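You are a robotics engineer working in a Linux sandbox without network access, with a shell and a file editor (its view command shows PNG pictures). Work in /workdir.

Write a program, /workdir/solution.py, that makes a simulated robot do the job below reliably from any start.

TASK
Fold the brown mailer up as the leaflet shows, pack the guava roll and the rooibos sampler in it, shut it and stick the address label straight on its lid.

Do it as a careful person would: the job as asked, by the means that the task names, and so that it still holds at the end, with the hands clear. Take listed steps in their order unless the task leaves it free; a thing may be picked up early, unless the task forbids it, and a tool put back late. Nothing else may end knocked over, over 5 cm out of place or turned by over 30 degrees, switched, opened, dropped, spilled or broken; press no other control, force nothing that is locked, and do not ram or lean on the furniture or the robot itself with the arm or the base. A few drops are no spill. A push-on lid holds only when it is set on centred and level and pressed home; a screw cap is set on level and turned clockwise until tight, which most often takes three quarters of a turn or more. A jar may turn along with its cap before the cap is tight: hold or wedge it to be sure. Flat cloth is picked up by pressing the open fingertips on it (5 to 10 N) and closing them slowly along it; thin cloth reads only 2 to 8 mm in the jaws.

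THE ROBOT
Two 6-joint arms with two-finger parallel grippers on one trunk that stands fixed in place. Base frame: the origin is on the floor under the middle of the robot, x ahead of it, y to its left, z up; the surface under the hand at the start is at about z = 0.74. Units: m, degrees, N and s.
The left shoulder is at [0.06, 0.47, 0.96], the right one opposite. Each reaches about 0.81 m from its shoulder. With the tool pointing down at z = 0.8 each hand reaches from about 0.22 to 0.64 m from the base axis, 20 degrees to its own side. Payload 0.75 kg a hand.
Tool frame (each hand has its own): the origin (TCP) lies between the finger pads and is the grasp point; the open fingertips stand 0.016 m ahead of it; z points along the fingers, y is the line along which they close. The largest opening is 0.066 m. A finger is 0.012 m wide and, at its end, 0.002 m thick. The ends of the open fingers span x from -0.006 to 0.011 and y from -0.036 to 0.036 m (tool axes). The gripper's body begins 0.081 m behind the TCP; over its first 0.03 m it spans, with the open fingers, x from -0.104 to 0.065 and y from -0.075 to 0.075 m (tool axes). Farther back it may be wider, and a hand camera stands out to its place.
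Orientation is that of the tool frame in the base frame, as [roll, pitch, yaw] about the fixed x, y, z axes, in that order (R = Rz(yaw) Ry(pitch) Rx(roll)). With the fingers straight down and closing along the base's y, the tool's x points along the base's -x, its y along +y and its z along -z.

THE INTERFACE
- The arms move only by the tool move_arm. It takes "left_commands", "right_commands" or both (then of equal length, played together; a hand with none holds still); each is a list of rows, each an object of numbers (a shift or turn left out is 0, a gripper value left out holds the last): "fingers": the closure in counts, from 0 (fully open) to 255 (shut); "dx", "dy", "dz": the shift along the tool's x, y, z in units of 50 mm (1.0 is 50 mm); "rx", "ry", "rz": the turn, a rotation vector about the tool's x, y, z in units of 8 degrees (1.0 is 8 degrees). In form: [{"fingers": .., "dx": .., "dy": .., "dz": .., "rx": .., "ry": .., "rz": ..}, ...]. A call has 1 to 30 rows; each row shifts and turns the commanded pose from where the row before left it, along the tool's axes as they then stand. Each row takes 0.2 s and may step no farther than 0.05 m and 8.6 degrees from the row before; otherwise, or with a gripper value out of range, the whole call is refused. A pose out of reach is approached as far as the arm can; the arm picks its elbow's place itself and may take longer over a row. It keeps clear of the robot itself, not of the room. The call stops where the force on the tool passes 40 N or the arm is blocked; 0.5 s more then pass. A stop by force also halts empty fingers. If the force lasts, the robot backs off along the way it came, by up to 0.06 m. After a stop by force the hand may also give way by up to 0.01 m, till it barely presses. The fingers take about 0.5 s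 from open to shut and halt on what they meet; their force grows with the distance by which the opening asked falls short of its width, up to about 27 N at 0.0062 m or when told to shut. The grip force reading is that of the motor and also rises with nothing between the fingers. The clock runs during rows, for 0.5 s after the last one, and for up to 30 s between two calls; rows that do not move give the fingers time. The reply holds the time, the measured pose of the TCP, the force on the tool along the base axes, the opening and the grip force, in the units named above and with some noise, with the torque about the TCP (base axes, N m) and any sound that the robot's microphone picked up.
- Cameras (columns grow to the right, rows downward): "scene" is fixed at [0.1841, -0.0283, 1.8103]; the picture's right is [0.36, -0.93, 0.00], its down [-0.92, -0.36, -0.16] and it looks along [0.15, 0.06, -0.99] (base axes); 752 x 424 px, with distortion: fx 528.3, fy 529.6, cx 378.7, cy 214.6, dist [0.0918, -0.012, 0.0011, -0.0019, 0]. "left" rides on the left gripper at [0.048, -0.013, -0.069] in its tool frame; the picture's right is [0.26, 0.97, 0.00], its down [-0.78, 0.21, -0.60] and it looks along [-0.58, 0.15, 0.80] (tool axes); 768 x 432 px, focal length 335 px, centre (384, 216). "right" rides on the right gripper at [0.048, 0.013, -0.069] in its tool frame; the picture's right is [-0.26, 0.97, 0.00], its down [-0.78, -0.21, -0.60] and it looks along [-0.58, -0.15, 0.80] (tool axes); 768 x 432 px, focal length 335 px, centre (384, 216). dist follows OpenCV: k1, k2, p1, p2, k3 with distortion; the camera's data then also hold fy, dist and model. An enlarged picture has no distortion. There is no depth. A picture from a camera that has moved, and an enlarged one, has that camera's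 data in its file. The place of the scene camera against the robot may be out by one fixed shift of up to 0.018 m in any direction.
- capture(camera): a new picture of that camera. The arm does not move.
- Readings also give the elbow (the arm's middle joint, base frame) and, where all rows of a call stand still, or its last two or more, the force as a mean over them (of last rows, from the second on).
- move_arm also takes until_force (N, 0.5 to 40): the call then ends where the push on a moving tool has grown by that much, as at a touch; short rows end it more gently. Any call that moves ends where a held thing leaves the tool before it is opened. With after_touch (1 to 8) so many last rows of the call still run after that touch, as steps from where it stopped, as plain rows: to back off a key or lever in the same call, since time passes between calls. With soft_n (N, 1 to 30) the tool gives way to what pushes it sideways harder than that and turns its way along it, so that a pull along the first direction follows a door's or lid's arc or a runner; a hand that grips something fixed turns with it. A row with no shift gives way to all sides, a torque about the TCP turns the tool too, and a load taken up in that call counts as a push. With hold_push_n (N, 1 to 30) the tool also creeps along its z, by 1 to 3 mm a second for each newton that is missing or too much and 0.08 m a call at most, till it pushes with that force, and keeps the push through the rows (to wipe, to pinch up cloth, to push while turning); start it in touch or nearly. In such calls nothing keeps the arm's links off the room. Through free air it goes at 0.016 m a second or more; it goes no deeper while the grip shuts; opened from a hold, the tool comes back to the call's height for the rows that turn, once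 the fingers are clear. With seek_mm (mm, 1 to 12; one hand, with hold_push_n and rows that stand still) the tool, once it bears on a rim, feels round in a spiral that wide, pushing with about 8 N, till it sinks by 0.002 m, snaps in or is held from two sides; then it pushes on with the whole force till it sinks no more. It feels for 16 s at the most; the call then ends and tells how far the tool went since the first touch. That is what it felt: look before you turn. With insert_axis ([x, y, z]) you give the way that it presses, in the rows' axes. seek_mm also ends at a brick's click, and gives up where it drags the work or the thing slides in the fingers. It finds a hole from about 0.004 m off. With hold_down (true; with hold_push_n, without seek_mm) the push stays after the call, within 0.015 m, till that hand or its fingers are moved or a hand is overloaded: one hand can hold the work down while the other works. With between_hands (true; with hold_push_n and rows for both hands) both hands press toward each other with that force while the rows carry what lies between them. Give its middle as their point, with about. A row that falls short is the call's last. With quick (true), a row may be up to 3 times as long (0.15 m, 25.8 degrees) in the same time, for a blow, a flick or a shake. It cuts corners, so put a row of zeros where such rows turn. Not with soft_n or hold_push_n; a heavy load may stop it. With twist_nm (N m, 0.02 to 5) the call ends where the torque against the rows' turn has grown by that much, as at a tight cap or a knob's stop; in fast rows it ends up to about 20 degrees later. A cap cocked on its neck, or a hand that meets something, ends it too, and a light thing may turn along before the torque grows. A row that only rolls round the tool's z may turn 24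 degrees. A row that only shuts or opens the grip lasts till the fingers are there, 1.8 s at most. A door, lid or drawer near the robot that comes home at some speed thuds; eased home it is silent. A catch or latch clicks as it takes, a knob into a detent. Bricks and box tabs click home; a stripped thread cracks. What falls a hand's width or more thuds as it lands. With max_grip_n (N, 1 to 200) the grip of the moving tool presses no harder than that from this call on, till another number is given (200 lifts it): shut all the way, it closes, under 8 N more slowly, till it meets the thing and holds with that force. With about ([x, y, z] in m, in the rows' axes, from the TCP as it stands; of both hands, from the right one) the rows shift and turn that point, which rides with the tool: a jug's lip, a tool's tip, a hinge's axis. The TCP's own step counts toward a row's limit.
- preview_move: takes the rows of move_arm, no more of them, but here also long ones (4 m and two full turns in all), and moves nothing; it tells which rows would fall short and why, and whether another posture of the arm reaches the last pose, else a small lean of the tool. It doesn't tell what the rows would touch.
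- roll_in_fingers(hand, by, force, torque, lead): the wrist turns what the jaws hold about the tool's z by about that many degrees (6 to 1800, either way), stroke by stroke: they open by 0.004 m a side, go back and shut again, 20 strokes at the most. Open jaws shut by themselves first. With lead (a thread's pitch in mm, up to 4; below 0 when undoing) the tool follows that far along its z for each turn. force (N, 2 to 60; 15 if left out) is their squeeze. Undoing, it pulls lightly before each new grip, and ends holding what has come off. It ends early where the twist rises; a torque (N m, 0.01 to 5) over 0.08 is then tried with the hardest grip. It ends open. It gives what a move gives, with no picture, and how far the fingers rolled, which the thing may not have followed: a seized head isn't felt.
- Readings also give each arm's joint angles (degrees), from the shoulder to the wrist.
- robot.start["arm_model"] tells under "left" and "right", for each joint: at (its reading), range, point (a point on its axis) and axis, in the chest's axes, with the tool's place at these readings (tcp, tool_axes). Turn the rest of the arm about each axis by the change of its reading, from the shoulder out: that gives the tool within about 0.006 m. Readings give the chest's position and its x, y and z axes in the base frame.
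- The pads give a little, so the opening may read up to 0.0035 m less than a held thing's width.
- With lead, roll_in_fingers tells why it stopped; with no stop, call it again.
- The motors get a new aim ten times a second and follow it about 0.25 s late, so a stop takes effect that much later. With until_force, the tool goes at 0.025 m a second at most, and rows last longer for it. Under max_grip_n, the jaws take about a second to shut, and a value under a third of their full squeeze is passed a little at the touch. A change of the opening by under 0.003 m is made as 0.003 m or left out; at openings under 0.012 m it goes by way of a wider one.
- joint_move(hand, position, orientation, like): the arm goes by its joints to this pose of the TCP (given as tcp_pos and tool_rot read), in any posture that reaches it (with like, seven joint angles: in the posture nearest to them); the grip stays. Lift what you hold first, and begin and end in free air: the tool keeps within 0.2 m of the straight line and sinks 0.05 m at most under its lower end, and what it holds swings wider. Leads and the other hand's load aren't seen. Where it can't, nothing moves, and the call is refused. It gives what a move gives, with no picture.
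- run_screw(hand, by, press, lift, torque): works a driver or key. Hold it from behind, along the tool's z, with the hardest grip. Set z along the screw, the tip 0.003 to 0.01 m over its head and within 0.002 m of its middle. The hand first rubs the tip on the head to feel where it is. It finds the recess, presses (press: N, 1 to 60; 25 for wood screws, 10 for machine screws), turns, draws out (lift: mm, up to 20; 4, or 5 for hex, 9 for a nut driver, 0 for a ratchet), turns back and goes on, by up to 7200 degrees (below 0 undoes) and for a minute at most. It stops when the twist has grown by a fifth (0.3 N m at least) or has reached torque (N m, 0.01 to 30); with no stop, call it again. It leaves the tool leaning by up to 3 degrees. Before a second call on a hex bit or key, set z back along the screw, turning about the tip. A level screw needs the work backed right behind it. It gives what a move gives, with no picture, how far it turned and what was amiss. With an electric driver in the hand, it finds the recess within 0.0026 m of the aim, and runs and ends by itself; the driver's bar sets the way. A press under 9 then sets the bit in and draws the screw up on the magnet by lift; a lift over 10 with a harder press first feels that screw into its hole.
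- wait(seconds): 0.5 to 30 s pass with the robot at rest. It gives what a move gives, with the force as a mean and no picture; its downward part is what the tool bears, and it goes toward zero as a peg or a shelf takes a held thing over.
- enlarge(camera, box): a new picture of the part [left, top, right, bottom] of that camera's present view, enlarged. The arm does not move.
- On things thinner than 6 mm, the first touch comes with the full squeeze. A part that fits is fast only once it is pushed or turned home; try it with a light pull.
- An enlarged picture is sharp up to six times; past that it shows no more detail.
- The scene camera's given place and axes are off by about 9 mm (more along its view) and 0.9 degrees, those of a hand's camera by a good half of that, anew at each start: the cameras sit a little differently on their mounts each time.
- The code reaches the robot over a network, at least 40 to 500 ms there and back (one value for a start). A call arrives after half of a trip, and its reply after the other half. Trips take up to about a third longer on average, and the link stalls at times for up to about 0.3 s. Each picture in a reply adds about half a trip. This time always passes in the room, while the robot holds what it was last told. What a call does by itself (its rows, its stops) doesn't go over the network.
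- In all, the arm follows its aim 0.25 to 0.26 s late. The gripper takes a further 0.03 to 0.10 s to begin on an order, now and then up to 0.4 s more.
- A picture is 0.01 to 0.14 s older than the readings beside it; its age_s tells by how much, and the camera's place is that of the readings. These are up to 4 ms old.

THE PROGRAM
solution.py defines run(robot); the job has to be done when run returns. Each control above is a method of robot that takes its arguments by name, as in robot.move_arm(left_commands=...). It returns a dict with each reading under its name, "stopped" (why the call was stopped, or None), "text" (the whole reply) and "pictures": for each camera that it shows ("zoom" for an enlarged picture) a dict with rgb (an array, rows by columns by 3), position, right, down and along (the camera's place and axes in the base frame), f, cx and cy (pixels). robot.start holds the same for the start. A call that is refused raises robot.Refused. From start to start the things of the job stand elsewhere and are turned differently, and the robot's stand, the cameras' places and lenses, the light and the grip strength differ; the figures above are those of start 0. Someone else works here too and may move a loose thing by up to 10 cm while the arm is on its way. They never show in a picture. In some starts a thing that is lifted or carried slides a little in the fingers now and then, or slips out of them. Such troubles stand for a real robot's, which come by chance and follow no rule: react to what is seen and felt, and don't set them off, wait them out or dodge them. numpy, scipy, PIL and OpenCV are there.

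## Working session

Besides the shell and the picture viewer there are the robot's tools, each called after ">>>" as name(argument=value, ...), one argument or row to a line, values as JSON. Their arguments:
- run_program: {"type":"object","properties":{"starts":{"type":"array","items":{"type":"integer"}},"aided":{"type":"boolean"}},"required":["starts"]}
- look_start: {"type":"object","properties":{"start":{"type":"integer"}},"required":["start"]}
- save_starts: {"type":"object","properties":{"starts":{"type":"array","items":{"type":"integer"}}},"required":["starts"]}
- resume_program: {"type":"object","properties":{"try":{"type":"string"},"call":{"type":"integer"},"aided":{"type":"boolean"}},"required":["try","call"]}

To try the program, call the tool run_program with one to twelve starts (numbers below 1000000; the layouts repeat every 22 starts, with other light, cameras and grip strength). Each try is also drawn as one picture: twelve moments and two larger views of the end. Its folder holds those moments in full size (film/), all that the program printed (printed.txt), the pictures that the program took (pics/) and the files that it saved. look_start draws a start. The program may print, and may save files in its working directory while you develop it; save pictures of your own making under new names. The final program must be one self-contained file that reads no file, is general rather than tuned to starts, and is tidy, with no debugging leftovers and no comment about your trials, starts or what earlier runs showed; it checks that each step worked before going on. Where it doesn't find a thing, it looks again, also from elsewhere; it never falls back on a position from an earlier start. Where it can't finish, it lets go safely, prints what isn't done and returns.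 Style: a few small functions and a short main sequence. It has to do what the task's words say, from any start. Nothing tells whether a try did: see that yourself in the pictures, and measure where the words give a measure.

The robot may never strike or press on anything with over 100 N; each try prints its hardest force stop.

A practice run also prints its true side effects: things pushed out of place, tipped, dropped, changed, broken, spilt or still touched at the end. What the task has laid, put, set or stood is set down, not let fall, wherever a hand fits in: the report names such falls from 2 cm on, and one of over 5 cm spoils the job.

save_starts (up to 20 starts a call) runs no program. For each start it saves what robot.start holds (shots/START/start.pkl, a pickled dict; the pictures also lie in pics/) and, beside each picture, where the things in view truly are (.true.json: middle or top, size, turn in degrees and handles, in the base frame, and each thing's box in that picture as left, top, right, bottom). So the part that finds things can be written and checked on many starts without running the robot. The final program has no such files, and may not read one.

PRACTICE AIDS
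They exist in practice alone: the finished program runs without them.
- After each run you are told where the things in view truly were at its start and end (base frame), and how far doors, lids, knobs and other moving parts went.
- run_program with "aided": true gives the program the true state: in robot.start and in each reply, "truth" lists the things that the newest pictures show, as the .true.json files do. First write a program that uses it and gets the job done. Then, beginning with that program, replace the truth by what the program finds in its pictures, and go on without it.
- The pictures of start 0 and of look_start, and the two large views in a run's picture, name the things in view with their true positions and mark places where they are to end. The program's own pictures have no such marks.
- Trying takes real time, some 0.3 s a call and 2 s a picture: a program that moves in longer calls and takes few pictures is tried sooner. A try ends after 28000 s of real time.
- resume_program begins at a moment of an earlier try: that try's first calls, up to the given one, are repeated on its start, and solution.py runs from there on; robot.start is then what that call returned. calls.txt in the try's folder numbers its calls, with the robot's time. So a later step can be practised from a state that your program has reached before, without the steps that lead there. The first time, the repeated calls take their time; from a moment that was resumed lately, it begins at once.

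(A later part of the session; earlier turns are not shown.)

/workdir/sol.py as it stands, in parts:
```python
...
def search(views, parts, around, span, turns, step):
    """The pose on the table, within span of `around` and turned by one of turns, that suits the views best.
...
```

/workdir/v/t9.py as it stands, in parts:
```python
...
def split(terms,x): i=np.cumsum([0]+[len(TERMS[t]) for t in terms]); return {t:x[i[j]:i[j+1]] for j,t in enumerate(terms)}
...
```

```bash
cd /workdir && cat src/g_folding.py
```

```text
# ---------------------------------------------------------------- folding the tray
# For each stage: the mailer's x, the y within the arms' reach, and the room (u, u, v, v) that it and the hands need.

FLAT_STAGE = (320, -60, 70, [(-220, 235, -60, 60), (-145, 145, -118, 118), (-200, 135, 160, 210)])
SIDE_STAGE = {LEFT: (422, -60, 70, [(-250, 222, -60, 80), (-145, 145, -118, 60)]),
              RIGHT: (395, -40, 110, [(-100, 275, -80, 100)])}
PACKING_STAGE = (395, -35, 70, [(-140, 215, -60, 130), (-185, 255, 20, 90)])
FRONT_WALL, BACK_WALL, LEFT_WING = ("wall", FRONT), ("wall", BACK), ("wing", LEFT)


def any_angle(panel):
    return [{panel: angle} for angle in range(0, 121, 8)]


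def arc(crease, out, angle, radius, under=0):
    """The point on, or so far under, a panel that lay flat along `out` and is raised by the angle."""
    return vec(*crease) + (out * cos(angle) + Z * sin(angle)) * radius + (out * sin(angle) - Z * cos(angle)) * under


def drag_blank(b, goal):
    """Drags the flat blank to that pose, with a fingertip of each hand on it."""
    skew = wrap(yaw_of(b.box) + 90)
    spots = {s: vec(s * 116, 84 if s * skew < 10 else 15, 3) for s in SIDES}
    hands = {s: AHEAD[:3, :3] @ inward(s, 10, 16) for s in SIDES}

    def on_blank(s, at, height=1):
        return tip_at(carry(at, spots[s] + height * Z), hands[s])

    b.swing({s: (on_blank(s, b.box, 110), 0) for s in SIDES})
    pushes = {s: b.press(s, spots[s], b.box[:3, :3].T @ hands[s], 12) for s in SIDES}
    b.move({s: [on_blank(s, between(b.box, goal, k / 4)) for k in (1, 2, 3, 4)] for s in SIDES}, push=pushes, stride=10)
    for _ in range(2):
        lag = {s: (carry(goal, spots[s]) - carry(b.where(s), TIP)) * (X + Y) for s in SIDES}
        b.move({s: [pose(lag[s]) @ b.arms[s].goal] for s in SIDES}, push=pushes, stride=4)
    b.move({s: [pose(3 * Z) @ b.where(s), pose(90 * Z) @ b.where(s)] for s in SIDES})
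    b.box = goal
    b.stand_by(*SIDES)


def square_up(b):
    goal = b.clear_place(*FLAT_STAGE)
    for _ in range(3):
        _, b.box = b.spot_blank()
        if apart(b.box, goal) < 14:
            return
        drag_blank(b, goal)
    raise Trouble("the mailer does not come along")


def wing_grip(wall, lid, wing, slant, out=25):
    """The left hand pinching the left wing, with back wall and lid at these slopes and the wing at this angle."""
    along, face = vec(0, cos(lid), sin(lid)), vec(0, -sin(lid), cos(lid))
    outward = face * sin(wing) - X * cos(wing)
    point = arc((-82.3, 56.6, 1.5), Y, wall, 59) + 70 * along + out * outward
    return tip_at(point, tool_axes(-outward * cos(slant) - along * sin(slant), along))


def raised_grip(wall, out=25):
    """The grip on the wing while the back wall is raised, with the wing bent to keep the hand clear."""
    stages = np.array([(12, 12, 38, 3), (30, 27, 27, 10), (60, 56, 6, 14), (75, 71, -4, 14), (120, 116, -4, 14),
                       (137, 131, -8, 14), (152, 144, -8, 14)])
    return wing_grip(*(np.interp(wall, stages[:, 0], column) for column in stages.T), out)


def at_wing_edge(angle, radius, R):
    return tip_at(arc((-82.3, 182, 1.5), -X, angle, radius), R, OPEN, -X)


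def rub_wing_up(b):
    def at(angle, radius):
        tilt = min(2 + 0.6 * angle, 28)
        return pose(-3 * Y) @ at_wing_edge(angle, radius, spin(X * (16 - 0.6 * tilt)) @ stacked_jaws(0, tilt, -Y))

    b.fly({LEFT: (pose(90 * Z) @ at(0, 62), OPEN)})
    b.rub_up(LEFT, at(0, 62), at(0, 38), [at(angle, 49) for angle in (0, 4, 12, 20, 30)], X)
    b.go({LEFT: [at(45, 38), at(60, 42), at(35, 68)]}, stride=8)
    b.lift(LEFT, 60)


def pinch_flat_wing(b):
    """Holds the lid down, rubs the left wing's edge up, gets a finger under it and pinches it."""
    R = stacked_jaws(6, 52, Y)
    b.fly({RIGHT: (tip_at((35, 185, 110), level_jaws(150, 40)), 0)})
    b.press(RIGHT, (35, 185, 4), level_jaws(150, 40), 18)
    b.angles.update({BACK_WALL: 0, "lid": 0})
    b.look()
    for _ in range(3):
        rub_wing_up(b)
        b.fly({LEFT: pose(70 * Z) @ at_wing_edge(15, 68, R)})
        b.look(any_angle(LEFT_WING))
        if b.angles[LEFT_WING] > 8:
            break
    b.go({LEFT: [at_wing_edge(15, 68, R), at_wing_edge(7, 64, R)]})
    b.go({LEFT: [at_wing_edge(*place, R) for place in ((0, 60), (0, 42), (15, 40), (28, 36), (40, 26))]}, stride=5)
    b.go({LEFT: (wing_grip(0, 0, 45, -4), 0)}, stride=11, rest=2)
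    b.expect_grip(LEFT, 1, 8, "the wing")
    b.lift(RIGHT, 50)


def pinch_raised_wing(b):
    wall, lid = b.angles[BACK_WALL], b.angles["lid"]
    grip = raised_grip(wall + lid / 2) if wall + lid < 60 else wing_grip(wall, wall + lid, 6, 14)
    b.fly({LEFT: (grip @ pose(-70 * Z), 50)})
    b.go({LEFT: grip}, stride=10)
    b.jaws(LEFT, 0)
    b.expect_grip(LEFT, 1, 8, "the wing")


def crease_front_wall(b):
    """Holds the front wall down and tips the rest up by the wing, which leaves the wall's edge off the table."""
    def tipped(angle, wing, slant):
        return turned_about(vec(0, -56.6, 1.5), X * angle) @ wing_grip(0, 0, wing, slant)

    b.fly({RIGHT: (tip_at((-10, -72, 50), level_jaws(-90, 7)), 0)})
    b.press(RIGHT, (-10, -72, 3), level_jaws(-90, 7), 21)
    b.go({LEFT: [tipped(*numbers) for numbers in ((8, 36, 0), (18, 20, 7), (30, 5, 10), (40, 0, 10), (50, 0, 10))]},
         stride=15)
    b.wait(4)
    b.go({LEFT: [tipped(35, 3, 10), tipped(22, 20, 8)]})
    b.lift(RIGHT, 50)
    b.box = flat_pose(FLAT_STAGE[0] + 25, b.box[1, 3], -90)
    b.go({LEFT: [tipped(22, 20, 8), raised_grip(12)]}, stride=20)
    b.stand_by(RIGHT)
    b.angles.update({FRONT_WALL: 20, BACK_WALL: 10, "lid": 0, LEFT_WING: 38})


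def raise_back_wall(b):
    """Folds the back wall far over by the wing, so that it springs back to about upright."""
    b.stand_by(*SIDES)
    b.look(any_angle(BACK_WALL))
    if b.angles[BACK_WALL] < 15 or FRONT_WALL not in b.angles:
        pinch_flat_wing(b)
        crease_front_wall(b)
    else:
        pinch_raised_wing(b)
    b.look()
    on_wing = carry(inverse(b.box @ panel_poses(b.angles)[LEFT_WING]) @ b.where(LEFT), TIP)
    out = np.clip(-84 - on_wing[0], 22, 40)
    b.fly({RIGHT: (tip_at((200, 0, 100), level_jaws(0, 0)), OPEN)})
    b.press(RIGHT, (200, 0, 3), level_jaws(0, 0), 27, OPEN)
    for wall in (90, 120):
        slopes = np.linspace(b.angles[BACK_WALL] + b.angles["lid"] / 2, wall, 6)[1:]
        b.go({LEFT: [raised_grip(slope, out) for slope in slopes]}, stride=15)
        b.angles.update({BACK_WALL: wall - 14, "lid": 10, LEFT_WING: -4})
        with suppress(Trouble):
            b.look()
    b.go({LEFT: [raised_grip(slope, out) for slope in (137, 152)]}, stride=15)
    b.wait(30)
    b.expect_grip(LEFT, 1, 8, "the wing")
    upright = wing_grip(86, 86, 6, 14, out)
    b.go({LEFT: [raised_grip(slope, out) for slope in (137, 120, 105)] + [upright]})
    b.lift(RIGHT, 110)
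    b.stand_by(RIGHT)
    b.angles.update({BACK_WALL: 84, "lid": 0, LEFT_WING: 8})
    b.go({LEFT: pose(15 * Z) @ upright})
    b.box = b.clear_place(*SIDE_STAGE[LEFT])
    b.go({LEFT: pose(15 * Z) @ upright}, stride=20)
    b.go({LEFT: upright}, stride=6, rest=2)
    b.let_go(LEFT)
    b.look(any_angle(BACK_WALL))
    if b.angles[BACK_WALL] < 65:
        raise Trouble("the back wall does not stand")


def raise_front_wall(b):
    """Gets a finger under the front wall and folds it far over."""
    def under(angle, radius, raised=0):
        return tip_at(arc((-52, -56.6, 1.5 + raised), -Y, angle, radius, 1.5), stacked_jaws(112, 33, X), OPEN, -Y)

    b.fly({LEFT: (tip_at((-160, 10, 70), level_jaws(0, 45)), 0)})
    b.press(LEFT, (-104, 18, 3), level_jaws(0, 45), 27)
    b.look()
    b.fly({RIGHT: under(10, 66, 70)})
    b.go({RIGHT: under(8, 66)})
    b.go({RIGHT: under(7, 50)}, stride=6)
    b.go({RIGHT: [under(angle, 47) for angle in (30, 60, 90, 120, 140, 150)]}, stride=8)
    b.wait(30)
    b.go({RIGHT: [under(125, 48), under(100, 52), under(75, 56), under(70, 90)]}, stride=12)
    b.angles[FRONT_WALL] = 85
    b.stand_by(RIGHT)
    b.let_go(LEFT)
    b.look(any_angle(FRONT_WALL))
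    if b.angles[FRONT_WALL] < 60:
        raise Trouble("the front wall does not stand")


def wall_grip(side, height=28, v=-18):
    return tip_at((side * 90, v, height), stacked_jaws(0, 0, Y))


def grip_wall(b, side):
    b.fly({side: (wall_grip(side, 95), 40)})
    b.go({side: wall_grip(side)})
    b.jaws(side, 0)
    b.expect_grip(side, 4, 14, "the side wall")


def shift(b, stage):
    """Carries the mailer by its left wall to a clear place for this stage."""
    b.look()
    goal = b.clear_place(*stage)
    grip_wall(b, LEFT)
    b.go({LEFT: wall_grip(LEFT, 36)})
    b.box = goal
    b.go({LEFT: wall_grip(LEFT, 36)}, stride=20, swing=4)
    b.go({LEFT: wall_grip(LEFT)}, stride=4, rest=1)
    b.let_go(LEFT)
    b.look()
    if apart(b.box, goal) > 22:
        raise Trouble("the mailer did not come along")


def steady(b, side):
    """Holds the mailer down with one hand: by that side's wall once it stands, else by the floor."""
    if ("outer", side) in b.angles:
        grip_wall(b, side)
        b.go({side: wall_grip(side, 27)}, push=-8 * Z, rest=2)
    else:
        R = stacked_jaws(90 + 78 * side, 14, Y)
        b.fly({side: (tip_at((side * 85, -12, 90), R), 0)})
        b.press(side, (side * 60, -12, 3), R, 20)
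    b.look()


EAR_SWEEP = {BACK: [(-20, -12, 48, 12), (20, -7, 50, 13), (55, 4, 52, 16), (90, 5, 52, 19), (125, 9, 52, 16),
                    (155, 14, 52, 12)],
             FRONT: [(-20, 12, 44, 11), (20, 12, 44, 12), (55, 12, 46, 16), (90, 8, 46, 19), (125, 0, 46, 16),
                     (155, -12, 48, 12)]}


def fold_ears(b, side):
    """Sweeps both ears of one side far in, low down where their walls do not yield."""
    def behind(end, angle, azimuth, tilt, height):
        offset = spin(-Z * side * end * angle) @ vec(side * 44, end * 5, 0)
        return tip_at(vec(side * 90, end * 57.5, height) + offset, inward(side, azimuth, tilt))

    clear = tip_at((side * 165, 0, 80), inward(side, 5, 46))
    b.fly({side: (clear, 0)})
    for end in (BACK, FRONT):
        sweep = [behind(end, *numbers) for numbers in EAR_SWEEP[end]]
        b.go({side: [pose((side * 25, 0, 62)) @ sweep[0], sweep[0]]}, rest=1)
        b.settle(side)
        b.go({side: sweep[1:]}, stride=10)
        b.wait(8)
        b.go({side: [sweep[4], sweep[3], pose((side * 25, 0, 10)) @ sweep[3], clear]}, stride=15)
        b.angles["ear", side, end] = 92


def straighten_walls(b, side):
    """Pushes the back and front walls past upright, which makes up for what they have sunk."""
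    R = inward(side, -15, 52)
    outside, behind, over = (tip_at((side * u, v, 124), R) for u, v in ((165, 105), (112, 105), (112, 48)))
    b.go({side: [outside, behind]})
    b.go({side: over}, stride=10)
    b.go({side: [behind, outside]})
    R = inward(side, 8, 24)
    outside, before, over = (tip_at((side * u, v, w), R) for u, v, w in ((140, -85, 80), (78, -80, 48), (78, -55, 48)))
    b.go({side: [outside, before]})
    b.go({side: over}, stride=6)
    b.go({side: [before, outside]})


def on_side(side, outer, inner, radius, tilt, sunk=0, leading=False):
    """A fingertip under the inner side wall, with the outer wall raised and the inner one bent by these angles."""
    out = X * side
    top = arc(arc((side * 93.3, -8, 1.5 - sunk), out, outer, 59.1), out, outer + min(90, 0.7 * inner), 6.8)
    point = arc(top, out, outer + inner, radius, 1.5)
    gap = min(OPEN, (96 - side * point[0]) / cos(tilt)) if inner > 60 else OPEN
    return tip_at(point, stacked_jaws(90 + side * (90 - 0.6 * tilt), tilt, Y), gap, -out if leading else out), gap


def raise_side(b, side):
    """Rubs the side's edge up and folds the side upright."""
    def at(angle, radius):
        return on_side(side, angle, 0, radius, min(6 + angle / 4, 14))[0]

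    b.fly({side: (at(35, 90), OPEN)})
    b.go({side: at(9, 71)})
    b.rub_up(side, at(0.3, 70), at(0.3, 45), [at(angle, 57) for angle in (0, 2, 8, 16)], -side * X)
    b.go({side: [at(25, 50), at(40, 49)]}, stride=7, push=-4 * side * b.box[:3, 0])
    b.go({side: [at(55, 48), at(70, 47), at(94, 44)]}, stride=10)
    b.wait(2)
    b.go({side: [at(60, 50), at(36, 64), at(40, 95)]}, stride=15)
    b.angles.update({("outer", side): 45, ("top", side): 5})
    b.look(any_angle(("outer", side)))


def rolled(side, outer):
    """A rolled side wall, which has sprung half open unless its outer wall is upright."""
    return {("outer", side): outer, ("top", side): 85 if outer > 80 else 53, ("inner", side): 95 if outer > 80 else 47}


def straddle_side(b, side):
    """Pushes the raised side upright with one finger and bends its inner wall down over the ears with the other."""
    def at(*numbers):
        return on_side(side, *numbers, leading=True)

    def outside(u, w, gap=55):
        return tip_at((side * u, -8, w), stacked_jaws(90 + side * 70, 25, Y), gap, side * X), gap

    if ("inner", side) in b.angles:
        b.fly({side: outside(156, 100)})
        b.go({side: [outside(156, 28), outside(138, 37), outside(118, 47), outside(97, 50, OPEN)]}, stride=10)
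    else:
        b.go({side: [moved(pose((side * 15, 0, height)), at(36, 0, 64, 14)) for height in (45, 0)]})
        b.go({side: [at(50, 0, 50, 15), at(70, 0, 46, 20), at(90, 0, 42, 25), at(90, 30, 40, 25), at(90, 60, 38, 25, 2)]},
             stride=9)
    b.angles.update(rolled(side, 48))
    b.guide({side: [at(90, inner, 38, tilt, 5) for inner, tilt in ((90, 20), (115, 12), (140, 5))]}, stride=8)


def squeeze_side(b, side):
    """Squeezes the inner wall home, low down and rising so that its tabs clear the floor, and strokes it down."""
    def at(gap, height):
        return pose(-side * X * max(gap / 2 - 6, 0)) @ wall_grip(side, height, -8), gap

    for rise in (2, 4, 6):
        b.guide({side: [at(36, 6)]}, stride=8)
        b.guide({side: [at(gap, 7 + k * rise) for k, gap in enumerate((26, 20, 12, 0))]}, stride=3, rest=1)
        if b.opening(side) < 12:
            break
    b.expect_grip(side, 5, 12, "the side wall squeezed shut")
    b.jaws(side, 0, max_grip_n=11)
    b.guide({side: [at(0, 6)]}, stride=3)
    for force, lean in ((14, 0), (21, 5)):
        if not b.clicks:
            leaning = moved(turned_about(vec(side * 90, 0, 35), -side * lean * Y), at(0, 6))
            b.guide({side: [leaning]}, push=-force * Z, swing=2, rest=2)
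    b.move({side: [b.where(side)]}, push=-4 * Z)
    b.move({side: [(b.where(side), gap) for gap in (16, 30)]}, max_grip_n=200)
    b.angles.update(rolled(side, 90))
    b.lift(side, 85)


def lock_side(b, side, outcomes):
    """Presses across the top of a side wall till its tabs have clicked."""
    top, R = vec(side * 88, -8, 62), spin(X * 14) @ inward(side, 0, 0)
    b.fly({side: (tip_at(top + 45 * Z, R), 0)})
    for force in (22, 27):
        b.look(outcomes)
        if b.angles["outer", side] < 75:
            raise Trouble("the side has sprung open")
        b.press(side, top, R, force)
        b.lift(side, 45)
        if b.clicks:
            return


def fold_side(b, side):
    outer, outcomes = ("outer", side), [rolled(side, angle) for angle in (15, 32, 48, 64, 90)]
    b.look(outcomes if ("inner", side) in b.angles else any_angle(outer) if outer in b.angles else ())
    steady(b, -side)
    if outer not in b.angles:
        fold_ears(b, side)
    if b.angles.get(outer, 0) < 80:
        if ("outer", -side) not in b.angles:
            straighten_walls(b, side)
        for _ in range(4):
            if b.angles.get(outer, 0) < 28 and ("inner", side) not in b.angles:
                raise_side(b, side)
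        if b.angles[outer] < 28 and ("inner", side) not in b.angles:
            raise Trouble("the side does not come up")
        b.clicks = 0
        straddle_side(b, side)
        squeeze_side(b, side)
    lock_side(b, side, outcomes)
    b.stand_by(side)
    b.let_go(-side)
    b.look(outcomes)
    if b.angles[outer] < 80:
        raise Trouble("its tabs do not hold")
```

```bash
cd /workdir && cat > v/jumps.py <<'E'
import re,glob,sys,numpy as np
for f in sorted(glob.glob('/workdir/runs/0[5-9]*_start*/trace.txt')+glob.glob('/workdir/runs/1*_start*/trace.txt')):
    if len(sys.argv)>1 and not any('/'+a in f for a in sys.argv[1:]): continue
    prev=None
    for l in open(f):
        m=re.search(r' B\((-?\d+),(-?\d+),(-?\d+),(-?\d+)\)',l)
        if 'LOOK' in l or '##' in l or 'CAL' in l: prev=(np.zeros(4),l) if 'LOOK' in l else prev if '##' in l else None; continue
        if not m: continue
        B=np.array(list(map(int,m.groups())))
        if prev is not None and np.hypot(*(B-prev[0])[:2])>35 and np.hypot(*B[:2])>35 and np.hypot(*prev[0][:2])<25:
            print(f.split('/')[3],'|',prev[1][:60].strip(),'|',l[:130].strip())
        prev=(B,l)
E
python v/jumps.py | cut -c1-230 | tail -40; ls runs | grep -c "^0[6-8]"
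```

```text
063_start127 | 146 pinch_fla:925 LOOK [40.2 38.7  4.4] None wallb=0 lid=0 w | 147 let_go:754 L(-257,-19,157)e(-2,1,-3)F(8,11,-1)g65.8 B(-43,-36,38,-4)t39
063_start127 | 154 raise_bac:961 LOOK [40.9 39.1  4.7] None wallb=0 lid=0 w | 155 let_go:754 L(-257,-19,158)e(-2,1,-2)F(8,11,-1)g65.8 B(-44,-36,38,-5)t39
063_start127 | 161 raise_bac:961 LOOK [40.9 39.1  4.7] None wallb=0 lid=0 w | 162 let_go:754 L(-257,-19,158)e(-2,1,-2)F(7,11,-1)g65.8 B(-44,-36,38,-5)t39
065_start110 | 62 square_up:921 L(-119,85,4)e(-3,1,1)F(-13,-5,17)g0.0 R(115 | 64 square_up:923 L(-20,132,4)e(-5,-1,1)F(-14,-6,14)g0.0 R(154,-25,5)e(-5,9,2)F(-6,14,10)g0.0 B(39,7,2,-20)
065_start115 | 120 square_up:921 L(-114,15,3)e(2,0,0)F(-9,-12,12)g0.0 R(116 | 122 square_up:923 L(-179,-38,4)e(8,4,1)F(11,13,10)g0.0 R(-5,128,4)e(7,2,1)F(17,-6,18)g0.0 B(-67,-4,1,22)
065_start122 | 85 square_up:921 L(-117,15,5)e(-1,0,2)F(-8,-19,12)g0.0 R(115 | 87 square_up:923 L(-174,-77,4)e(3,6,1)F(6,14,10)g0.0 R(-9,98,4)e(4,3,1)F(16,-2,14)g0.0 B(-59,-22,1,25)
065_start129 | 62 square_up:921 L(-116,86,4)e(-0,2,1)F(-8,-3,11)g0.0 R(113, | 64 square_up:923 L(-136,157,4)e(2,-6,1)F(-7,-10,11)g0.0 R(68,29,4)e(4,1,1)F(10,-10,13)g0.0 B(-38,46,2,-13)
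070_start110 | 70 press:763 R(115,17,4)e(-1,2,-0)F(-2,4,10)g0.0 B(-0,3,1,-0 | 72 square_up:936 L(-18,131,4)e(-2,-2,0)F(-16,-7,16)g0.0 R(156,-30,4)e(-3,4,0)F(-6,14,12)g0.0 B(40,6,1,-21)
070_start112 | 67 press:763 R(113,85,5)e(-3,1,1)F(-2,-0,10)g0.0 B(-1,4,1,-0 | 69 square_up:936 L(-66,-37,4)e(-12,9,-0)F(-5,12,12)g0.0 R(121,112,4)e(-0,-8,0)F(11,-9,16)g0.0 B(38,-2,2,17)
070_start115 | 142 press:763 R(113,86,5)e(-3,2,1)F(-1,-0,13)g0.0 B(-2,-2,1, | 144 square_up:936 L(-173,-26,4)e(7,1,-0)F(10,12,10)g0.0 R(11,128,5)e(4,2,1)F(16,-7,16)g0.0 B(-59,1,1,20)
070_start122 | 93 press:763 R(113,85,4)e(-3,1,-0)F(-2,-1,12)g0.0 B(-1,4,1,- | 95 square_up:936 L(-176,-78,5)e(2,5,1)F(6,15,11)g0.0 R(-5,98,4)e(8,3,-0)F(19,-3,23)g0.0 B(-61,-23,1,25)
070_start129 | 70 press:763 R(114,16,4)e(-2,1,0)F(-4,3,13)g0.0 B(5,5,1,-0) | 72 square_up:936 L(-134,151,4)e(3,-13,0)F(-6,-12,15)g0.0 R(74,30,4)e(10,1,0)F(13,-8,20)g0.0 B(-34,43,2,-11)
071_start112 | 749 fold_lid_:1343 L(-50,23,113)e(-6,9,-1)F(-12,-3,-2)g7.5 R | 751 fold_lid_:1345 L(-148,6,110)e(2,-1,-0)F(5,7,-8)g50.3 R(149,7,109)e(-1,-0,-1)F(-5,8,-8)g50.0 B(-42,7,1,-4) LG=104 RG=103
073_start112 | 863 stick_lab:1422 R(-0,-14,75)e(-0,5,2)F(-12,3,-8)g16.0 B(3 | 865 stick_lab:1423 R(4,-56,89)e(4,3,-4)F(-14,5,-9)g16.0 B(3,-43,1,6)
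074_start220 | 72 press:771 R(113,20,5)e(-3,5,1)F(-4,8,10)g0.0 B(-1,4,1,-0) | 74 square_up:944 L(-23,130,4)e(-8,-4,0)F(-22,-9,26)g0.0 R(156,-27,5)e(-4,6,1)F(-4,14,13)g0.0 B(42,10,1,-22)
074_start220 | 963 fold_lid_:1353 LOOK [ 5.8 -1.9  0.6] 0.73 wallb=92 lid=- | 965 fold_flap:1331 L(-108,53,143)e(0,0,0)F(0,2,-1)g31.9 R(36,10,202)e(0,0,0)F(-2,2,0)g0.0 B(-70,36,8,17)t6 LG=149 RG=103 Tuck=76
074_start226 | 70 press:771 R(111,84,5)e(-5,-0,1)F(3,-2,14)g0.0 B(3,-6,1,0) | 72 square_up:944 L(-29,-8,5)e(-12,3,1)F(-12,-9,15)g0.0 R(166,125,5)e(-10,-10,1)F(-13,1,14)g0.0 B(81,5,2,15)
074_start229 | 70 press:771 R(114,85,5)e(-2,1,1)F(-1,1,9)g0.0 B(-3,4,2,0) | 72 square_up:944 L(-84,119,4)e(-5,-1,0)F(-13,-13,18)g0.0 R(145,124,5)e(-7,-9,1)F(4,-11,13)g0.0 B(27,39,2,1)
074_start231 | 81 press:771 R(112,85,4)e(-4,1,0)F(-7,1,11)g0.0 B(-2,4,1,1) | 83 square_up:944 L(-124,-166,4)e(-3,7,0)F(-2,16,8)g0.0 R(-3,50,4)e(5,9,0)F(20,4,22)g0.0 B(-33,-79,1,38)
074_start233 | 80 press:771 R(115,83,5)e(-1,-1,1)F(3,-5,10)g0.0 B(1,4,1,-1) | 82 square_up:944 L(-64,40,4)e(-7,3,0)F(-13,-10,15)g0.0 R(152,139,5)e(-6,-9,1)F(4,-14,14)g0.0 B(49,42,2,7)
074_start234 | 94 press:771 R(113,85,5)e(-3,1,1)F(-7,2,14)g0.0 B(1,-1,1,-0) | 96 square_up:944 L(-125,-110,4)e(-8,8,0)F(0,17,10)g0.0 R(31,85,4)e(7,6,0)F(19,-0,22)g0.0 B(-21,-45,2,29)
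074_start235 | 69 press:771 R(111,84,5)e(-5,0,1)F(-5,3,12)g0.0 B(-1,3,1,1) | 71 square_up:944 L(-164,-138,5)e(-3,9,1)F(2,16,6)g0.0 R(-10,55,5)e(7,8,1)F(19,1,22)g0.0 B(-60,-68,1,30)
077_start240 | 70 press:776 R(115,14,4)e(-1,-1,0)F(2,-2,9)g0.0 B(-1,-0,1,0) | 72 drag_blan:952 L(-52,100,5)e(-8,4,1)F(-16,-6,19)g0.0 R(165,-15,4)e(-6,1,0)F(-10,11,9)g0.0 B(42,-5,1,-9)
077_start241 | 768 let_go:805 L(-120,54,142)e(1,-2,-3)F(4,11,-8)g27.4 B(-21 | 770 stand_by:796 L(-256,-17,159)e(-1,0,-1)F(4,12,-1)g66.1 B(-21,-44,1,8)
077_start242 | 72 press:776 R(115,14,5)e(-1,-1,1)F(-5,7,9)g0.0 B(-1,4,1,-0) | 74 drag_blan:952 L(-25,128,3)e(-9,-5,-1)F(-22,-8,23)g0.0 R(156,-31,5)e(-3,3,1)F(-6,14,12)g0.0 B(43,8,2,-22)
077_start244 | 70 press:776 R(113,84,4)e(-3,-0,-0)F(-11,3,10)g0.0 B(1,3,1,- | 72 drag_blan:952 L(-70,-39,4)e(-13,9,-0)F(-2,16,10)g0.0 R(120,105,4)e(2,-12,-0)F(10,-11,20)g0.0 B(36,-7,1,15)
077_start245 | 733 let_go:805 L(-123,55,146)e(-2,-2,0)F(5,10,-7)g27.1 B(-23 | 735 stand_by:796 L(-256,-22,159)e(-1,-2,-1)F(6,12,-0)g66.0 B(-26,-36,1,7) fW=90
077_start247 | 93 press:776 R(111,86,5)e(-5,2,1)F(-1,2,11)g0.0 B(-3,-3,1,-0 | 95 drag_blan:952 L(-187,-45,3)e(4,4,-1)F(9,14,11)g0.0 R(-15,126,5)e(6,2,1)F(20,-7,24)g0.0 B(-74,-6,2,26)
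077_start248 | 71 press:776 R(111,86,5)e(-5,2,1)F(-11,4,11)g0.0 B(3,-7,1,1) | 73 drag_blan:952 L(-30,-8,4)e(-13,3,0)F(-13,-7,17)g0.0 R(168,126,5)e(-8,-8,1)F(-16,1,14)g0.0 B(81,2,1,16)
082_start264 | 74 press:792 R(114,16,5)e(-2,1,1)F(2,-5,13)g0.0 B(0,4,1,-0) | 76 drag_blan:964 L(-20,132,5)e(-5,-2,1)F(-15,-7,14)g0.0 R(153,-28,5)e(-6,5,1)F(-6,15,7)g0.0 B(41,8,2,-21)
082_start269 | 103 press:792 R(114,85,5)e(-2,1,1)F(1,1,13)g0.0 B(-3,-4,1,-0 | 105 drag_blan:964 L(-185,-45,4)e(6,2,0)F(9,14,9)g0.0 R(-14,125,5)e(7,1,1)F(20,-6,22)g0.0 B(-71,-6,2,25)
082_start269 | 946 lay_label:1613 R(-1,-41,79)e(-0,24,-87)F(-19,3,-10)g16.1 | 948 stand_by:818 R(253,8,73)e(-2,30,-87)F(-8,10,-4)g65.8 B(96,-4,2,24)
082_start270 | 72 press:792 R(113,84,4)e(-3,0,0)F(-4,1,12)g0.0 B(4,-6,1,0) | 74 drag_blan:964 L(-30,-7,4)e(-14,3,0)F(-13,-8,17)g0.0 R(170,124,4)e(-7,-11,0)F(-15,-1,18)g0.0 B(80,4,1,14)
082_start275 | 104 press:792 R(114,82,4)e(-2,-2,0)F(1,-1,12)g0.0 B(-3,4,1,1 | 106 drag_blan:964 L(-112,-147,4)e(-7,7,0)F(-3,16,10)g0.0 R(16,65,4)e(7,6,0)F(20,4,21)g0.0 B(-23,-64,2,38)
082_start276 | 180 press:792 R(113,87,5)e(-3,3,1)F(3,1,12)g0.0 B(-0,4,1,0) | 182 drag_blan:964 L(-188,-53,4)e(6,4,-0)F(9,13,13)g0.0 R(-3,100,5)e(2,5,1)F(15,-4,13)g0.0 B(-68,-17,1,20)
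082_start276 | 1093 let_go:823 R(47,-33,90)e(-13,2,28)F(-3,4,15)g0.3 B(1,2, | 1095 let_go:827 R(120,-45,94)e(2,-10,-16)F(-9,4,-0)g0.3 B(51,-11,1,3)
082_start278 | 138 press:792 R(114,83,5)e(-2,-1,1)F(-2,-0,12)g0.0 B(-0,-2,1 | 140 drag_blan:964 L(-133,-120,5)e(-4,8,1)F(-0,15,10)g0.0 R(17,77,5)e(6,8,1)F(20,1,20)g0.0 B(-32,-55,1,31)
082_start281 | 104 press:792 R(113,86,4)e(-3,2,0)F(-5,1,9)g0.0 B(0,2,1,-1) | 106 drag_blan:964 L(-149,-67,4)e(-2,6,0)F(3,15,14)g0.0 R(23,104,4)e(5,1,-0)F(17,-3,16)g0.0 B(-35,-22,2,24)
082_start282 | 922 let_go:823 R(50,-31,86)e(-10,4,24)F(1,0,10)g0.3 B(-2,0,1 | 924 let_go:827 R(119,-42,96)e(2,-7,-14)F(-10,5,-2)g0.3 B(56,-15,1,2) Lid=85 Tuck=94
082_start283 | 70 press:792 R(115,17,4)e(-1,2,-0)F(-4,5,10)g0.0 B(5,6,1,-0) | 72 drag_blan:964 L(-134,153,4)e(4,-10,0)F(-7,-10,13)g0.0 R(76,29,4)e(12,-1,-0)F(15,-9,22)g0.0 B(-33,41,2,-12)
76
```

```bash
cd /workdir && cat ed.py && sed -n 1,60p src/a_geometry.py && grep -n "def apart" -A8 src/a_geometry.py && cat dry2.py
```

```text
import glob
def rep(a,b,n=1):
    hit=[f for f in glob.glob('/workdir/src/*.py') if a in open(f).read()]
    assert len(hit)==1,(len(hit),a)
    t=open(hit[0]).read(); assert n==0 or t.count(a)==n,(t.count(a),a); open(hit[0],'w').write(t.replace(a,b))
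def redef(name,new):
    """replaces a top-level function or a method by new text"""
    import re
    for f in glob.glob('/workdir/src/*.py'):
        t=open(f).read(); m=re.search(r'^( *)def '+name+r'\(.*\n(?:(?:\1 +.*)?\n)*',t,re.M)
        if m:
            tail=m[0][len(m[0].rstrip('\n')):]; open(f,'w').write(t[:m.start()]+(new.strip('\n')+tail if new else '')+t[m.end():]); return
    raise KeyError(name)
"""Fold the mailer, pack it, shut it and label it.

Lengths are millimetres, angles degrees, poses 4x4 matrices. The world frame is the robot's
base frame raised to the table top. The mailer's frame has its origin under the middle of its
floor, with u to its right, v toward its lid and w up.
"""
from contextlib import suppress
from copy import copy
from itertools import product
from operator import itemgetter

import cv2
import numpy as np
from scipy.ndimage import distance_transform_edt, map_coordinates
from scipy.optimize import least_squares
from scipy.spatial.transform import Rotation

TABLE = np.array([0.0, 0.0, 740.0])
X, Y, Z = np.eye(3)
LEFT, RIGHT = -1, 1
FRONT, BACK = -1, 1
SIDES = LEFT, RIGHT
TIP = np.array([4.2, 0.0, 15.5])  # the end of the shut fingers, in the tool's frame


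class Trouble(Exception):
    """A step did not go as planned."""


class Slip(Trouble):
    """Something has left the fingers."""


# ---------------------------------------------------------------- geometry

def vec(*parts):
    return np.array(parts, float)


def unit(v):
    return np.asarray(v, float) / np.linalg.norm(v)


def sin(degrees):
    return np.sin(np.radians(degrees))


def cos(degrees):
    return np.cos(np.radians(degrees))


def wrap(degrees, period=360):
    return (degrees + period / 2) % period - period / 2


def spin(rotation_vector):
    return cv2.Rodrigues(np.radians(np.asarray(rotation_vector, float)))[0]


def spin_of(R):
104:def apart(A, B):
105-    """How far two poses differ, a degree counting as two millimetres."""
106-    return np.linalg.norm(nudge_of(inverse(A) @ B) * np.repeat([1, 2], 3))
107-
108-
109-def between(A, B, share):
110-    turn = spin_of(A[:3, :3].T @ B[:3, :3])
111-    return pose(A[:3, 3] + share * (B[:3, 3] - A[:3, 3]), A[:3, :3] @ spin(share * turn))
112-
"""dry run of the integrated program on a perfect robot; clearances by source line, worst over layouts"""
import sys,pickle,os,traceback
sys.path[:0]=['/workdir','/workdir/v']
import build; open('/workdir/sol.py','w').write(build.text())
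import sol; from sol import *
import check; from lay import layout
from scipy.spatial import cKDTree
SRC=open('/workdir/sol.py').read().split('\n'); REP={}
def site():
    fs=[f for f in traceback.extract_stack() if f.filename.endswith('sol.py') and f.name not in('go','fly','move','swing','attempt','lift','<lambda>')]
    return '>'.join(f'{f.name}:{f.lineno}' for f in fs[-2:]),any(f.name=='swing' for f in traceback.extract_stack())
def note(at,what,val,L):
    r=REP.setdefault(at,{}).setdefault(what,{}); r[L]=min(val,r.get(L,1e9))
class Fake:
    class Refused(Exception): pass
    def __init__(s,L): s.start=pickle.load(open(f'/workdir/shots/{L}/start.pkl','rb'))
    def move_arm(s,**k): return s.start
    wait=move_arm
def sdist(P,T,h):
    Q=carry(inverse(T),P); Q[:,:2]=abs(Q[:,:2]); Q-=h; return (np.linalg.norm(np.maximum(Q,0),axis=1)+np.minimum(Q.max(1),0)).min()
class Dry(Bench):
    def __init__(s,L):
        super().__init__(Fake(L)); s.L=L; tr=layout(L); s.T={n:flat_pose(*np.array(t['centre'][:2])*1000,t['yaw']) for n,t in tr.items() if 'centre' in t and 'yaw' in t}; s.dragged=False; s.ys=[]; s.gone=set()
    def where(s,k): return s.arms[k].goal if s.arms[k].goal is not None else Rig.where(s,k)
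    def opening(s,k): return s.arms[k].gap
    def expect_grip(s,*a): pass
    def settle(s,*a): pass
    def read(s,k,w): return np.array([0,0,30.]) if w=='wrist_force' else Bench.read(s,k,w)
    def hand_view(s,k): pass
    def scene_view(s,*a): pass
    def calibrate(s,*a): pass
    def look(s,states=()):
        s.clicks=1
        for n in (states[0] if states else ()): s.angles.setdefault(n,43 if n[0]=='outer' else 15 if n[0]=='wing' else 0)
    def clear_place(s,*a): T=Bench.clear_place(s,*a); s.ys.append(int(T[1,3])); s.want=T; return T
    def spot_blank(s): return None,s.box if s.box is getattr(s,'want',0) else s.T['brown mailer']
    def spot(s,thing,*a,**k): s.places[thing]=s.box if thing is LAID_LABEL else s.T[thing.name]; return True
    def swing(s,ends):
        try: Rig.swing(s,ends)
        except Trouble as e:
            for k,end in ends.items():
                T,g=end if isinstance(end,tuple) else (end,s.arms[k].gap); s.feasible(site()[0],k,T); s.arms[k].goal,s.arms[k].gap=T,g
            if 'swing' in str(e): note(site()[0],'FLIP',0,s.L)
    def feasible(s,at,k,T):
        a=s.arms[k]; n='LR'[k>0]
        try: q=a.joints_for(T)
        except Trouble: q=a.solve(T); note(at,n+'.FAIL',0,s.L)
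        l=np.linalg.norm(nudge_of(inverse(T)@a.true_pose(q))[3:]); m=np.minimum(q-JOINT_RANGE[0],JOINT_RANGE[1]-q); m[1:3]+=8
        if l>.1: note(at,n+'.lean',-l,s.L)
        if m.min()<8: note(at,f'{n}.q{m.argmin()}',m.min(),s.L)
        if q[4]<14: note(at,f'{n}.sing',q[4],s.L)
        return True
    def move(s,ways,**kw):
        tr=s.track(ways,25,10); n=len(next(iter(tr.values()))); at,sw=site()
        for i in sorted({*range(n-1,0,-max(1,n//7))}):
            H={k:tr[k][i] if k in tr else (s.arms[k].goal,s.arms[k].gap) for k in s.arms}; C={}
            for k,(T,g) in H.items():
                ok=s.feasible(at,k,T) if k in tr else np.linalg.norm(T[:3,3]-T[:3,2]*199.7-s.arms[k].shoulder)<604
                C[k]={p:P[::3] for p,P in check.cloud(k,T,g,s.arms[k] if ok else None).items()}
            PP=panel_poses(s.angles); O={'feeder':(s.T['address label']@pose(42*Y),(60,59,75)),'label':(s.T['address label'],(30,41,76)),'guava':(s.T['guava roll'],(63,20,17)),'rooibos':(s.T['rooibos sampler'],(48,23,18))}
            for k in tr:
                nm='LR'[k>0]
                for p,P in C[k].items():
                    fin=p in('f+','f-'); p='f' if fin else p
                    if not fin and P[:,2].min()<10: note(at,f'{nm}.{p}/table',P[:,2].min(),s.L)
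                    d=sdist(P,pose((-10,0,0)),(200,900,93))
                    if d<15: note(at,f'{nm}.{p}/plate',d,s.L)
                    if P[:,0].max()>640: note(at,f'{nm}/far',660-P[:,0].max(),s.L)
                    if P[:,2].min()<95:
                        for o,(T,h) in O.items():
                            if o in s.gone or (fin and o in s.target): continue
                            d=sdist(P,T,h)
                            if d<10: note(at,f'{nm}.{p}/{o}',d,s.L)
                    if sw or 'pick' in at or 'pack' in at or 'shove' in at:
                        for name in PANELS:
                            if abs(PP[name]-np.eye(4)).max()<.01 or np.linalg.norm(P.mean(0)-carry(s.box@PP[name],[*np.mean(PANELS[name][3],0),0]))>260: continue
                            d=check.panel_dist(P,name,s.box@PP[name]).min()
                            if d<14: note(at,f'{nm}.{p}/{check.nm(name)}',d,s.L)
            A,B=(np.vstack(list(C[k].values()))[::2] for k in SIDES); d=cKDTree(A).query(B,distance_upper_bound=30)[0].min()
            if d<20: note(at,'hands',d,s.L)
        try: Rig.move(s,ways,**kw)
        except Trouble as e:
            if 'swing' in str(e): note(at,'FLIP',0,s.L)
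            for k in tr: s.arms[k].goal,s.arms[k].gap=tr[k][-1]
_sh,_la,_pf=sol.shove_pack,sol.lay_aside,sol.push_feeder_back
def sh(b,th,way):
    t=b.target; b.target=[th.name.split()[0]]; _sh(b,th,way); b.T[th.name]=pose(way)@b.T[th.name]; b.ys.append(f'{th.name[0]}{np.linalg.norm(way):.0f}'); b.target=t
class TV:
    def __init__(s,b): s.b=b
    def project(s,g): return g
    def sample(s,l,g,o):
        b=s.b; ok=(g[...,0]>190)&(g[...,0]<640)&(g[...,1]<520)
        for th in (GUAVA,ROOIBOS): ok&=~np.all(abs(carry(inverse(b.T[th.name]),g)[...,:2])<th.size/2,-1)
        P=carry(inverse(b.box),g).reshape(-1,3)[:,:2]
        for n in PANELS: ok&=~inside(P,np.array(PANELS[n][3])).reshape(ok.shape)
        return ok
_bp=sol.bare_place
def bp(b,th):
    b.hand_view=b.scene_view=lambda *a:TV(b); b.new=_bp(b,th); return b.new
def la(b,th):
    t=b.target; b.target=[th.name.split()[0]]; j=b.jaws
    def jaws(k,g,**o):
        if g>60: b.T[th.name]=b.new
        j(k,g,**o)
    b.jaws=jaws; _la(b,th); del b.jaws; b.target=t; b.ys.append(f'{th.name[0]}>{b.new[0,3]:.0f},{b.new[1,3]:.0f},{yaw_of(b.new):.0f}')
def pf(b):
    t=b.target; b.target=['feeder','label']; f=b.find
    def find(th): b.T[th.name]=b.T[th.name]@pose(Y*(38-b.feeder_leeway)); b.ys.append(f'F{50-b.feeder_leeway:.0f}'); return f(th)
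    b.find=find; _pf(b); del b.find; b.target=t
sol.shove_pack,sol.lay_aside,sol.bare_place,sol.push_feeder_back=sh,la,bp,pf
sol.balance=lambda v:0; sol.fit=lambda *a:(np.zeros(4),0,1); sol.sight_camera=lambda *a,**k:(np.eye(4),)
def one(L):
    REP.clear(); b=Dry(L); lo,hi=map(int,os.environ.get('ST','0-99').split('-'))
    for i,(what,f,*a) in enumerate(STEPS):
        b.target=[o for o in('guava','rooibos','label') if o in what and 'find' not in what]; keep=set(REP)
        if i>hi: break
        try: f(b,*a)
        except Trouble as e: note(what,str(e),0,L)
        b.gone|=set(b.target)
        if i<lo: REP.clear()
    return b.ys,dict(REP)
if __name__=='__main__':
    from multiprocessing import Pool
    Ls=[int(x) for x in sys.argv[1:]] or list(range(22)); R=Pool(2).map(one,Ls); ALL={}
    print(*[f'{L}:{r[0]}' for L,r in zip(Ls,R)] if os.environ.get('YS') else '')
    for _,r in R:
        for at in r:
            for w in r[at]: ALL.setdefault(at,{}).setdefault(w,{}).update(r[at][w])
    for at in sorted(ALL,key=lambda a:int(a.split(':')[1].split('>')[0]) if ':' in a else 0):
        print(at,*[f"{w}={min(v.values()):.0f}@{min(v,key=v.get)}"+(f'x{len(v)}' if len(v)>1 else '') for w,v in ALL[at].items()])
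```

```bash
cd /workdir && python - <<'E'
import re,glob,numpy as np
for f in sorted(glob.glob('runs/07[7-9]_start*/trace.txt')+glob.glob('runs/08*_start*/trace.txt')):
    k=0
    for l in open(f):
        for m in re.finditer(r'e\((-?\d+),(-?\d+),(-?\d+)\)',l):
            if np.linalg.norm(list(map(int,m.groups())))>22:
                k+=1
                if k<4: print(f.split('/')[1],l[:150].strip())
E
grep -h SHORT runs/082_*/trace.txt | sed -E 's/^[0-9]+ ([a-z_]+:[0-9]+).*SHORT (.*)/\1 \2/' | sed -E 's/row [0-9, ]+//g; s/short by.*//' | sort | uniq -c | sort -rn | head
```

```text
077_start236 381 let_go:805 R(70,-9,107)e(-6,8,30)F(-11,9,-4)g0.0 B(-2,-4,1,1)
077_start237 251 raise_bac:1060 L(-110,13,134)e(-2,15,18)F(-11,5,4)g1.8 B(1,3,7,-1)t4 LG=1 RoW=4
077_start237 462 let_go:805 R(70,-10,105)e(-7,10,28)F(-10,7,-5)g0.0 B(-2,-1,1,0)
077_start238 418 let_go:805 R(60,-6,107)e(-10,12,30)F(-10,9,-5)g0.0 B(-7,-2,1,2)
077_start240 405 let_go:805 R(63,-9,110)e(-9,9,33)F(-12,8,-4)g0.0 B(-2,-5,1,1)
077_start240 407 stand_by:796 R(253,7,182)e(-3,4,22)F(-8,10,-1)g66.1 B(-2,-5,1,1)
077_start241 448 let_go:805 R(64,-8,109)e(-11,7,33)F(-11,8,-4)g0.0 B(-1,-3,1,1)
077_start241 450 stand_by:796 R(250,11,181)e(-6,3,21)F(-7,9,-2)g66.1 B(-1,-3,1,1)
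077_start241 762 pinch_win:1410 R(62,71,126)e(20,19,-2)F(30,-10,7)g0.0 B(-21,12,2,-2)t1 LG=10 RG=27
077_start242 431 let_go:805 R(62,-12,105)e(-8,7,28)F(-13,8,-5)g0.0 B(-4,-1,1,1)
077_start243 414 let_go:805 R(65,-7,104)e(-9,9,27)F(-11,6,-3)g0.0 B(-1,-3,1,1)
077_start243 837 shove:918 R(422,-175,71)e(-6,-52,13)F(-2,1,6)g0.0 B(6,0,1,0)  SHORT right hand would fall short: row 3, 4, 5 (row 3: the arm would meet the robot'
077_start243 839 shove:919 R(422,-175,71)e(-5,-42,-97)F(-1,2,7)g0.0 B(6,0,1,0)  SHORT right hand would fall short: row 1 (row 1: the arm would meet the robot's bod
077_start244 456 let_go:805 R(68,-5,112)e(-7,11,35)F(-10,10,-3)g0.0 B(-2,-1,1,0)
077_start244 458 stand_by:796 R(254,-6,184)e(-2,5,24)F(-6,10,-2)g66.0 B(-2,-1,1,0)
077_start245 437 let_go:805 R(62,-10,106)e(-10,9,30)F(-11,6,-5)g0.0 B(-2,-1,1,1)
077_start245 727 pinch_win:1410 R(63,75,126)e(21,23,-2)F(34,-11,8)g0.0 B(-19,16,3,-1)t2 LG=10 RG=31
077_start245 729 let_go:801 L(-68,74,127)e(-20,17,-1)F(-28,-3,6)g2.1 B(-19,16,3,-1)t2
077_start246 404 let_go:805 R(69,-6,113)e(-7,10,37)F(-13,10,-4)g0.0 B(0,1,1,0)
077_start246 406 stand_by:796 R(253,-23,185)e(-2,5,25)F(-8,12,-2)g65.8 B(0,1,1,0)
077_start247 427 let_go:805 R(69,-7,105)e(-6,12,28)F(-11,10,-5)g0.0 B(-7,-4,1,1)
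077_start247 567 lock_side:1260 R(72,5,215)e(-16,13,107)F(1,-0,-8)g0.0 B(-4,-1,1,-0)
077_start247 569 stand_by:796 R(246,-8,239)e(-9,13,79)F(-7,11,3)g65.9 B(-4,-1,1,-0)
077_start248 429 let_go:805 R(64,-12,107)e(-8,8,30)F(-12,10,-4)g0.0 B(-2,-10,1,1)
082_start264 427 let_go:827 R(64,-7,113)e(-11,9,37)F(-13,9,-3)g0.0 B(-3,-0,1,0)
082_start264 429 stand_by:818 R(251,11,184)e(-4,3,24)F(-9,10,-1)g66.0 B(-3,-0,1,0)
082_start265 443 let_go:827 R(67,-4,112)e(-8,11,35)F(-11,9,-4)g0.0 B(1,-1,1,-0)
082_start265 445 stand_by:818 R(251,-5,185)e(-4,7,25)F(-7,11,-1)g65.7 B(1,-1,1,-0)
082_start269 443 let_go:827 R(68,-8,103)e(-7,7,27)F(-11,8,-4)g0.0 B(-7,-5,1,1)
082_start269 577 press:786 R(88,-7,85)e(-0,1,22)F(-4,3,5)g0.0 B(-3,-2,1,0)  SHORT right hand would fall short: row 1 (row 1: the arm would meet the other arm; shor
082_start269 589 lock_side:1273 R(73,6,216)e(-15,14,108)F(2,-1,-6)g0.0 B(-3,-2,1,0)
082_start270 237 raise_bac:1072 L(-110,13,134)e(-3,15,17)F(-16,5,5)g1.9 B(-1,-7,8,1)t4 LG=1 RoW=4
082_start270 450 let_go:827 R(63,-9,109)e(-9,8,32)F(-13,10,-4)g0.0 B(-2,-10,1,1)
082_start275 490 let_go:827 R(60,-8,108)e(-11,9,31)F(-11,7,-4)g0.0 B(-2,3,1,1)
082_start276 515 let_go:827 R(67,-9,104)e(-8,8,27)F(-9,5,-5)g0.0 B(-3,1,1,1)
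082_start276 807 pinch_win:1470 R(64,71,124)e(22,19,-4)F(30,-11,8)g0.0 B(-17,14,2,-1)t1 LG=11 RG=28
082_start276 809 let_go:823 L(-66,72,130)e(-18,19,2)F(-27,-3,6)g2.2 B(-18,14,2,-1)t1
082_start277 467 let_go:827 R(66,-8,108)e(-10,8,32)F(-12,8,-4)g0.0 B(-2,-3,1,0)
082_start278 518 let_go:827 R(66,-7,101)e(-5,8,24)F(-10,9,-4)g0.0 B(-3,-5,1,0)
082_start281 269 raise_bac:1072 L(-112,17,137)e(-5,19,20)F(-16,6,7)g1.8 B(2,1,8,0)t4 LG=2
082_start282 439 let_go:827 R(70,-8,102)e(-5,8,25)F(-9,7,-6)g0.0 B(-6,-0,1,1)
082_start282 733 pinch_win:1470 R(64,72,124)e(22,20,-4)F(27,-9,6)g0.0 B(-21,15,2,0) RG=32
082_start282 735 let_go:823 L(-66,72,128)e(-19,16,-0)F(-30,-7,10)g2.0 B(-21,15,2,-1)
082_start283 401 let_go:827 R(65,-8,111)e(-10,9,34)F(-11,7,-4)g0.0 B(-2,3,1,1)
082_start283 403 stand_by:818 R(251,2,183)e(-5,3,23)F(-8,9,-1)g65.7 B(-2,3,1,1)
      5 press:792 right hand would fall short: (: the arm would meet the other arm; 
      2 lay_label:1607 right hand would fall short: (: the arm would meet the robot's body; 
      1 press:786 right hand would fall short: (: the arm would meet the other arm; 
      1 press:784 right hand would fall short: (: the arm would meet the other arm; 
      1 guide:772 right hand would fall short: (: the arm would meet the robot's body; 
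```

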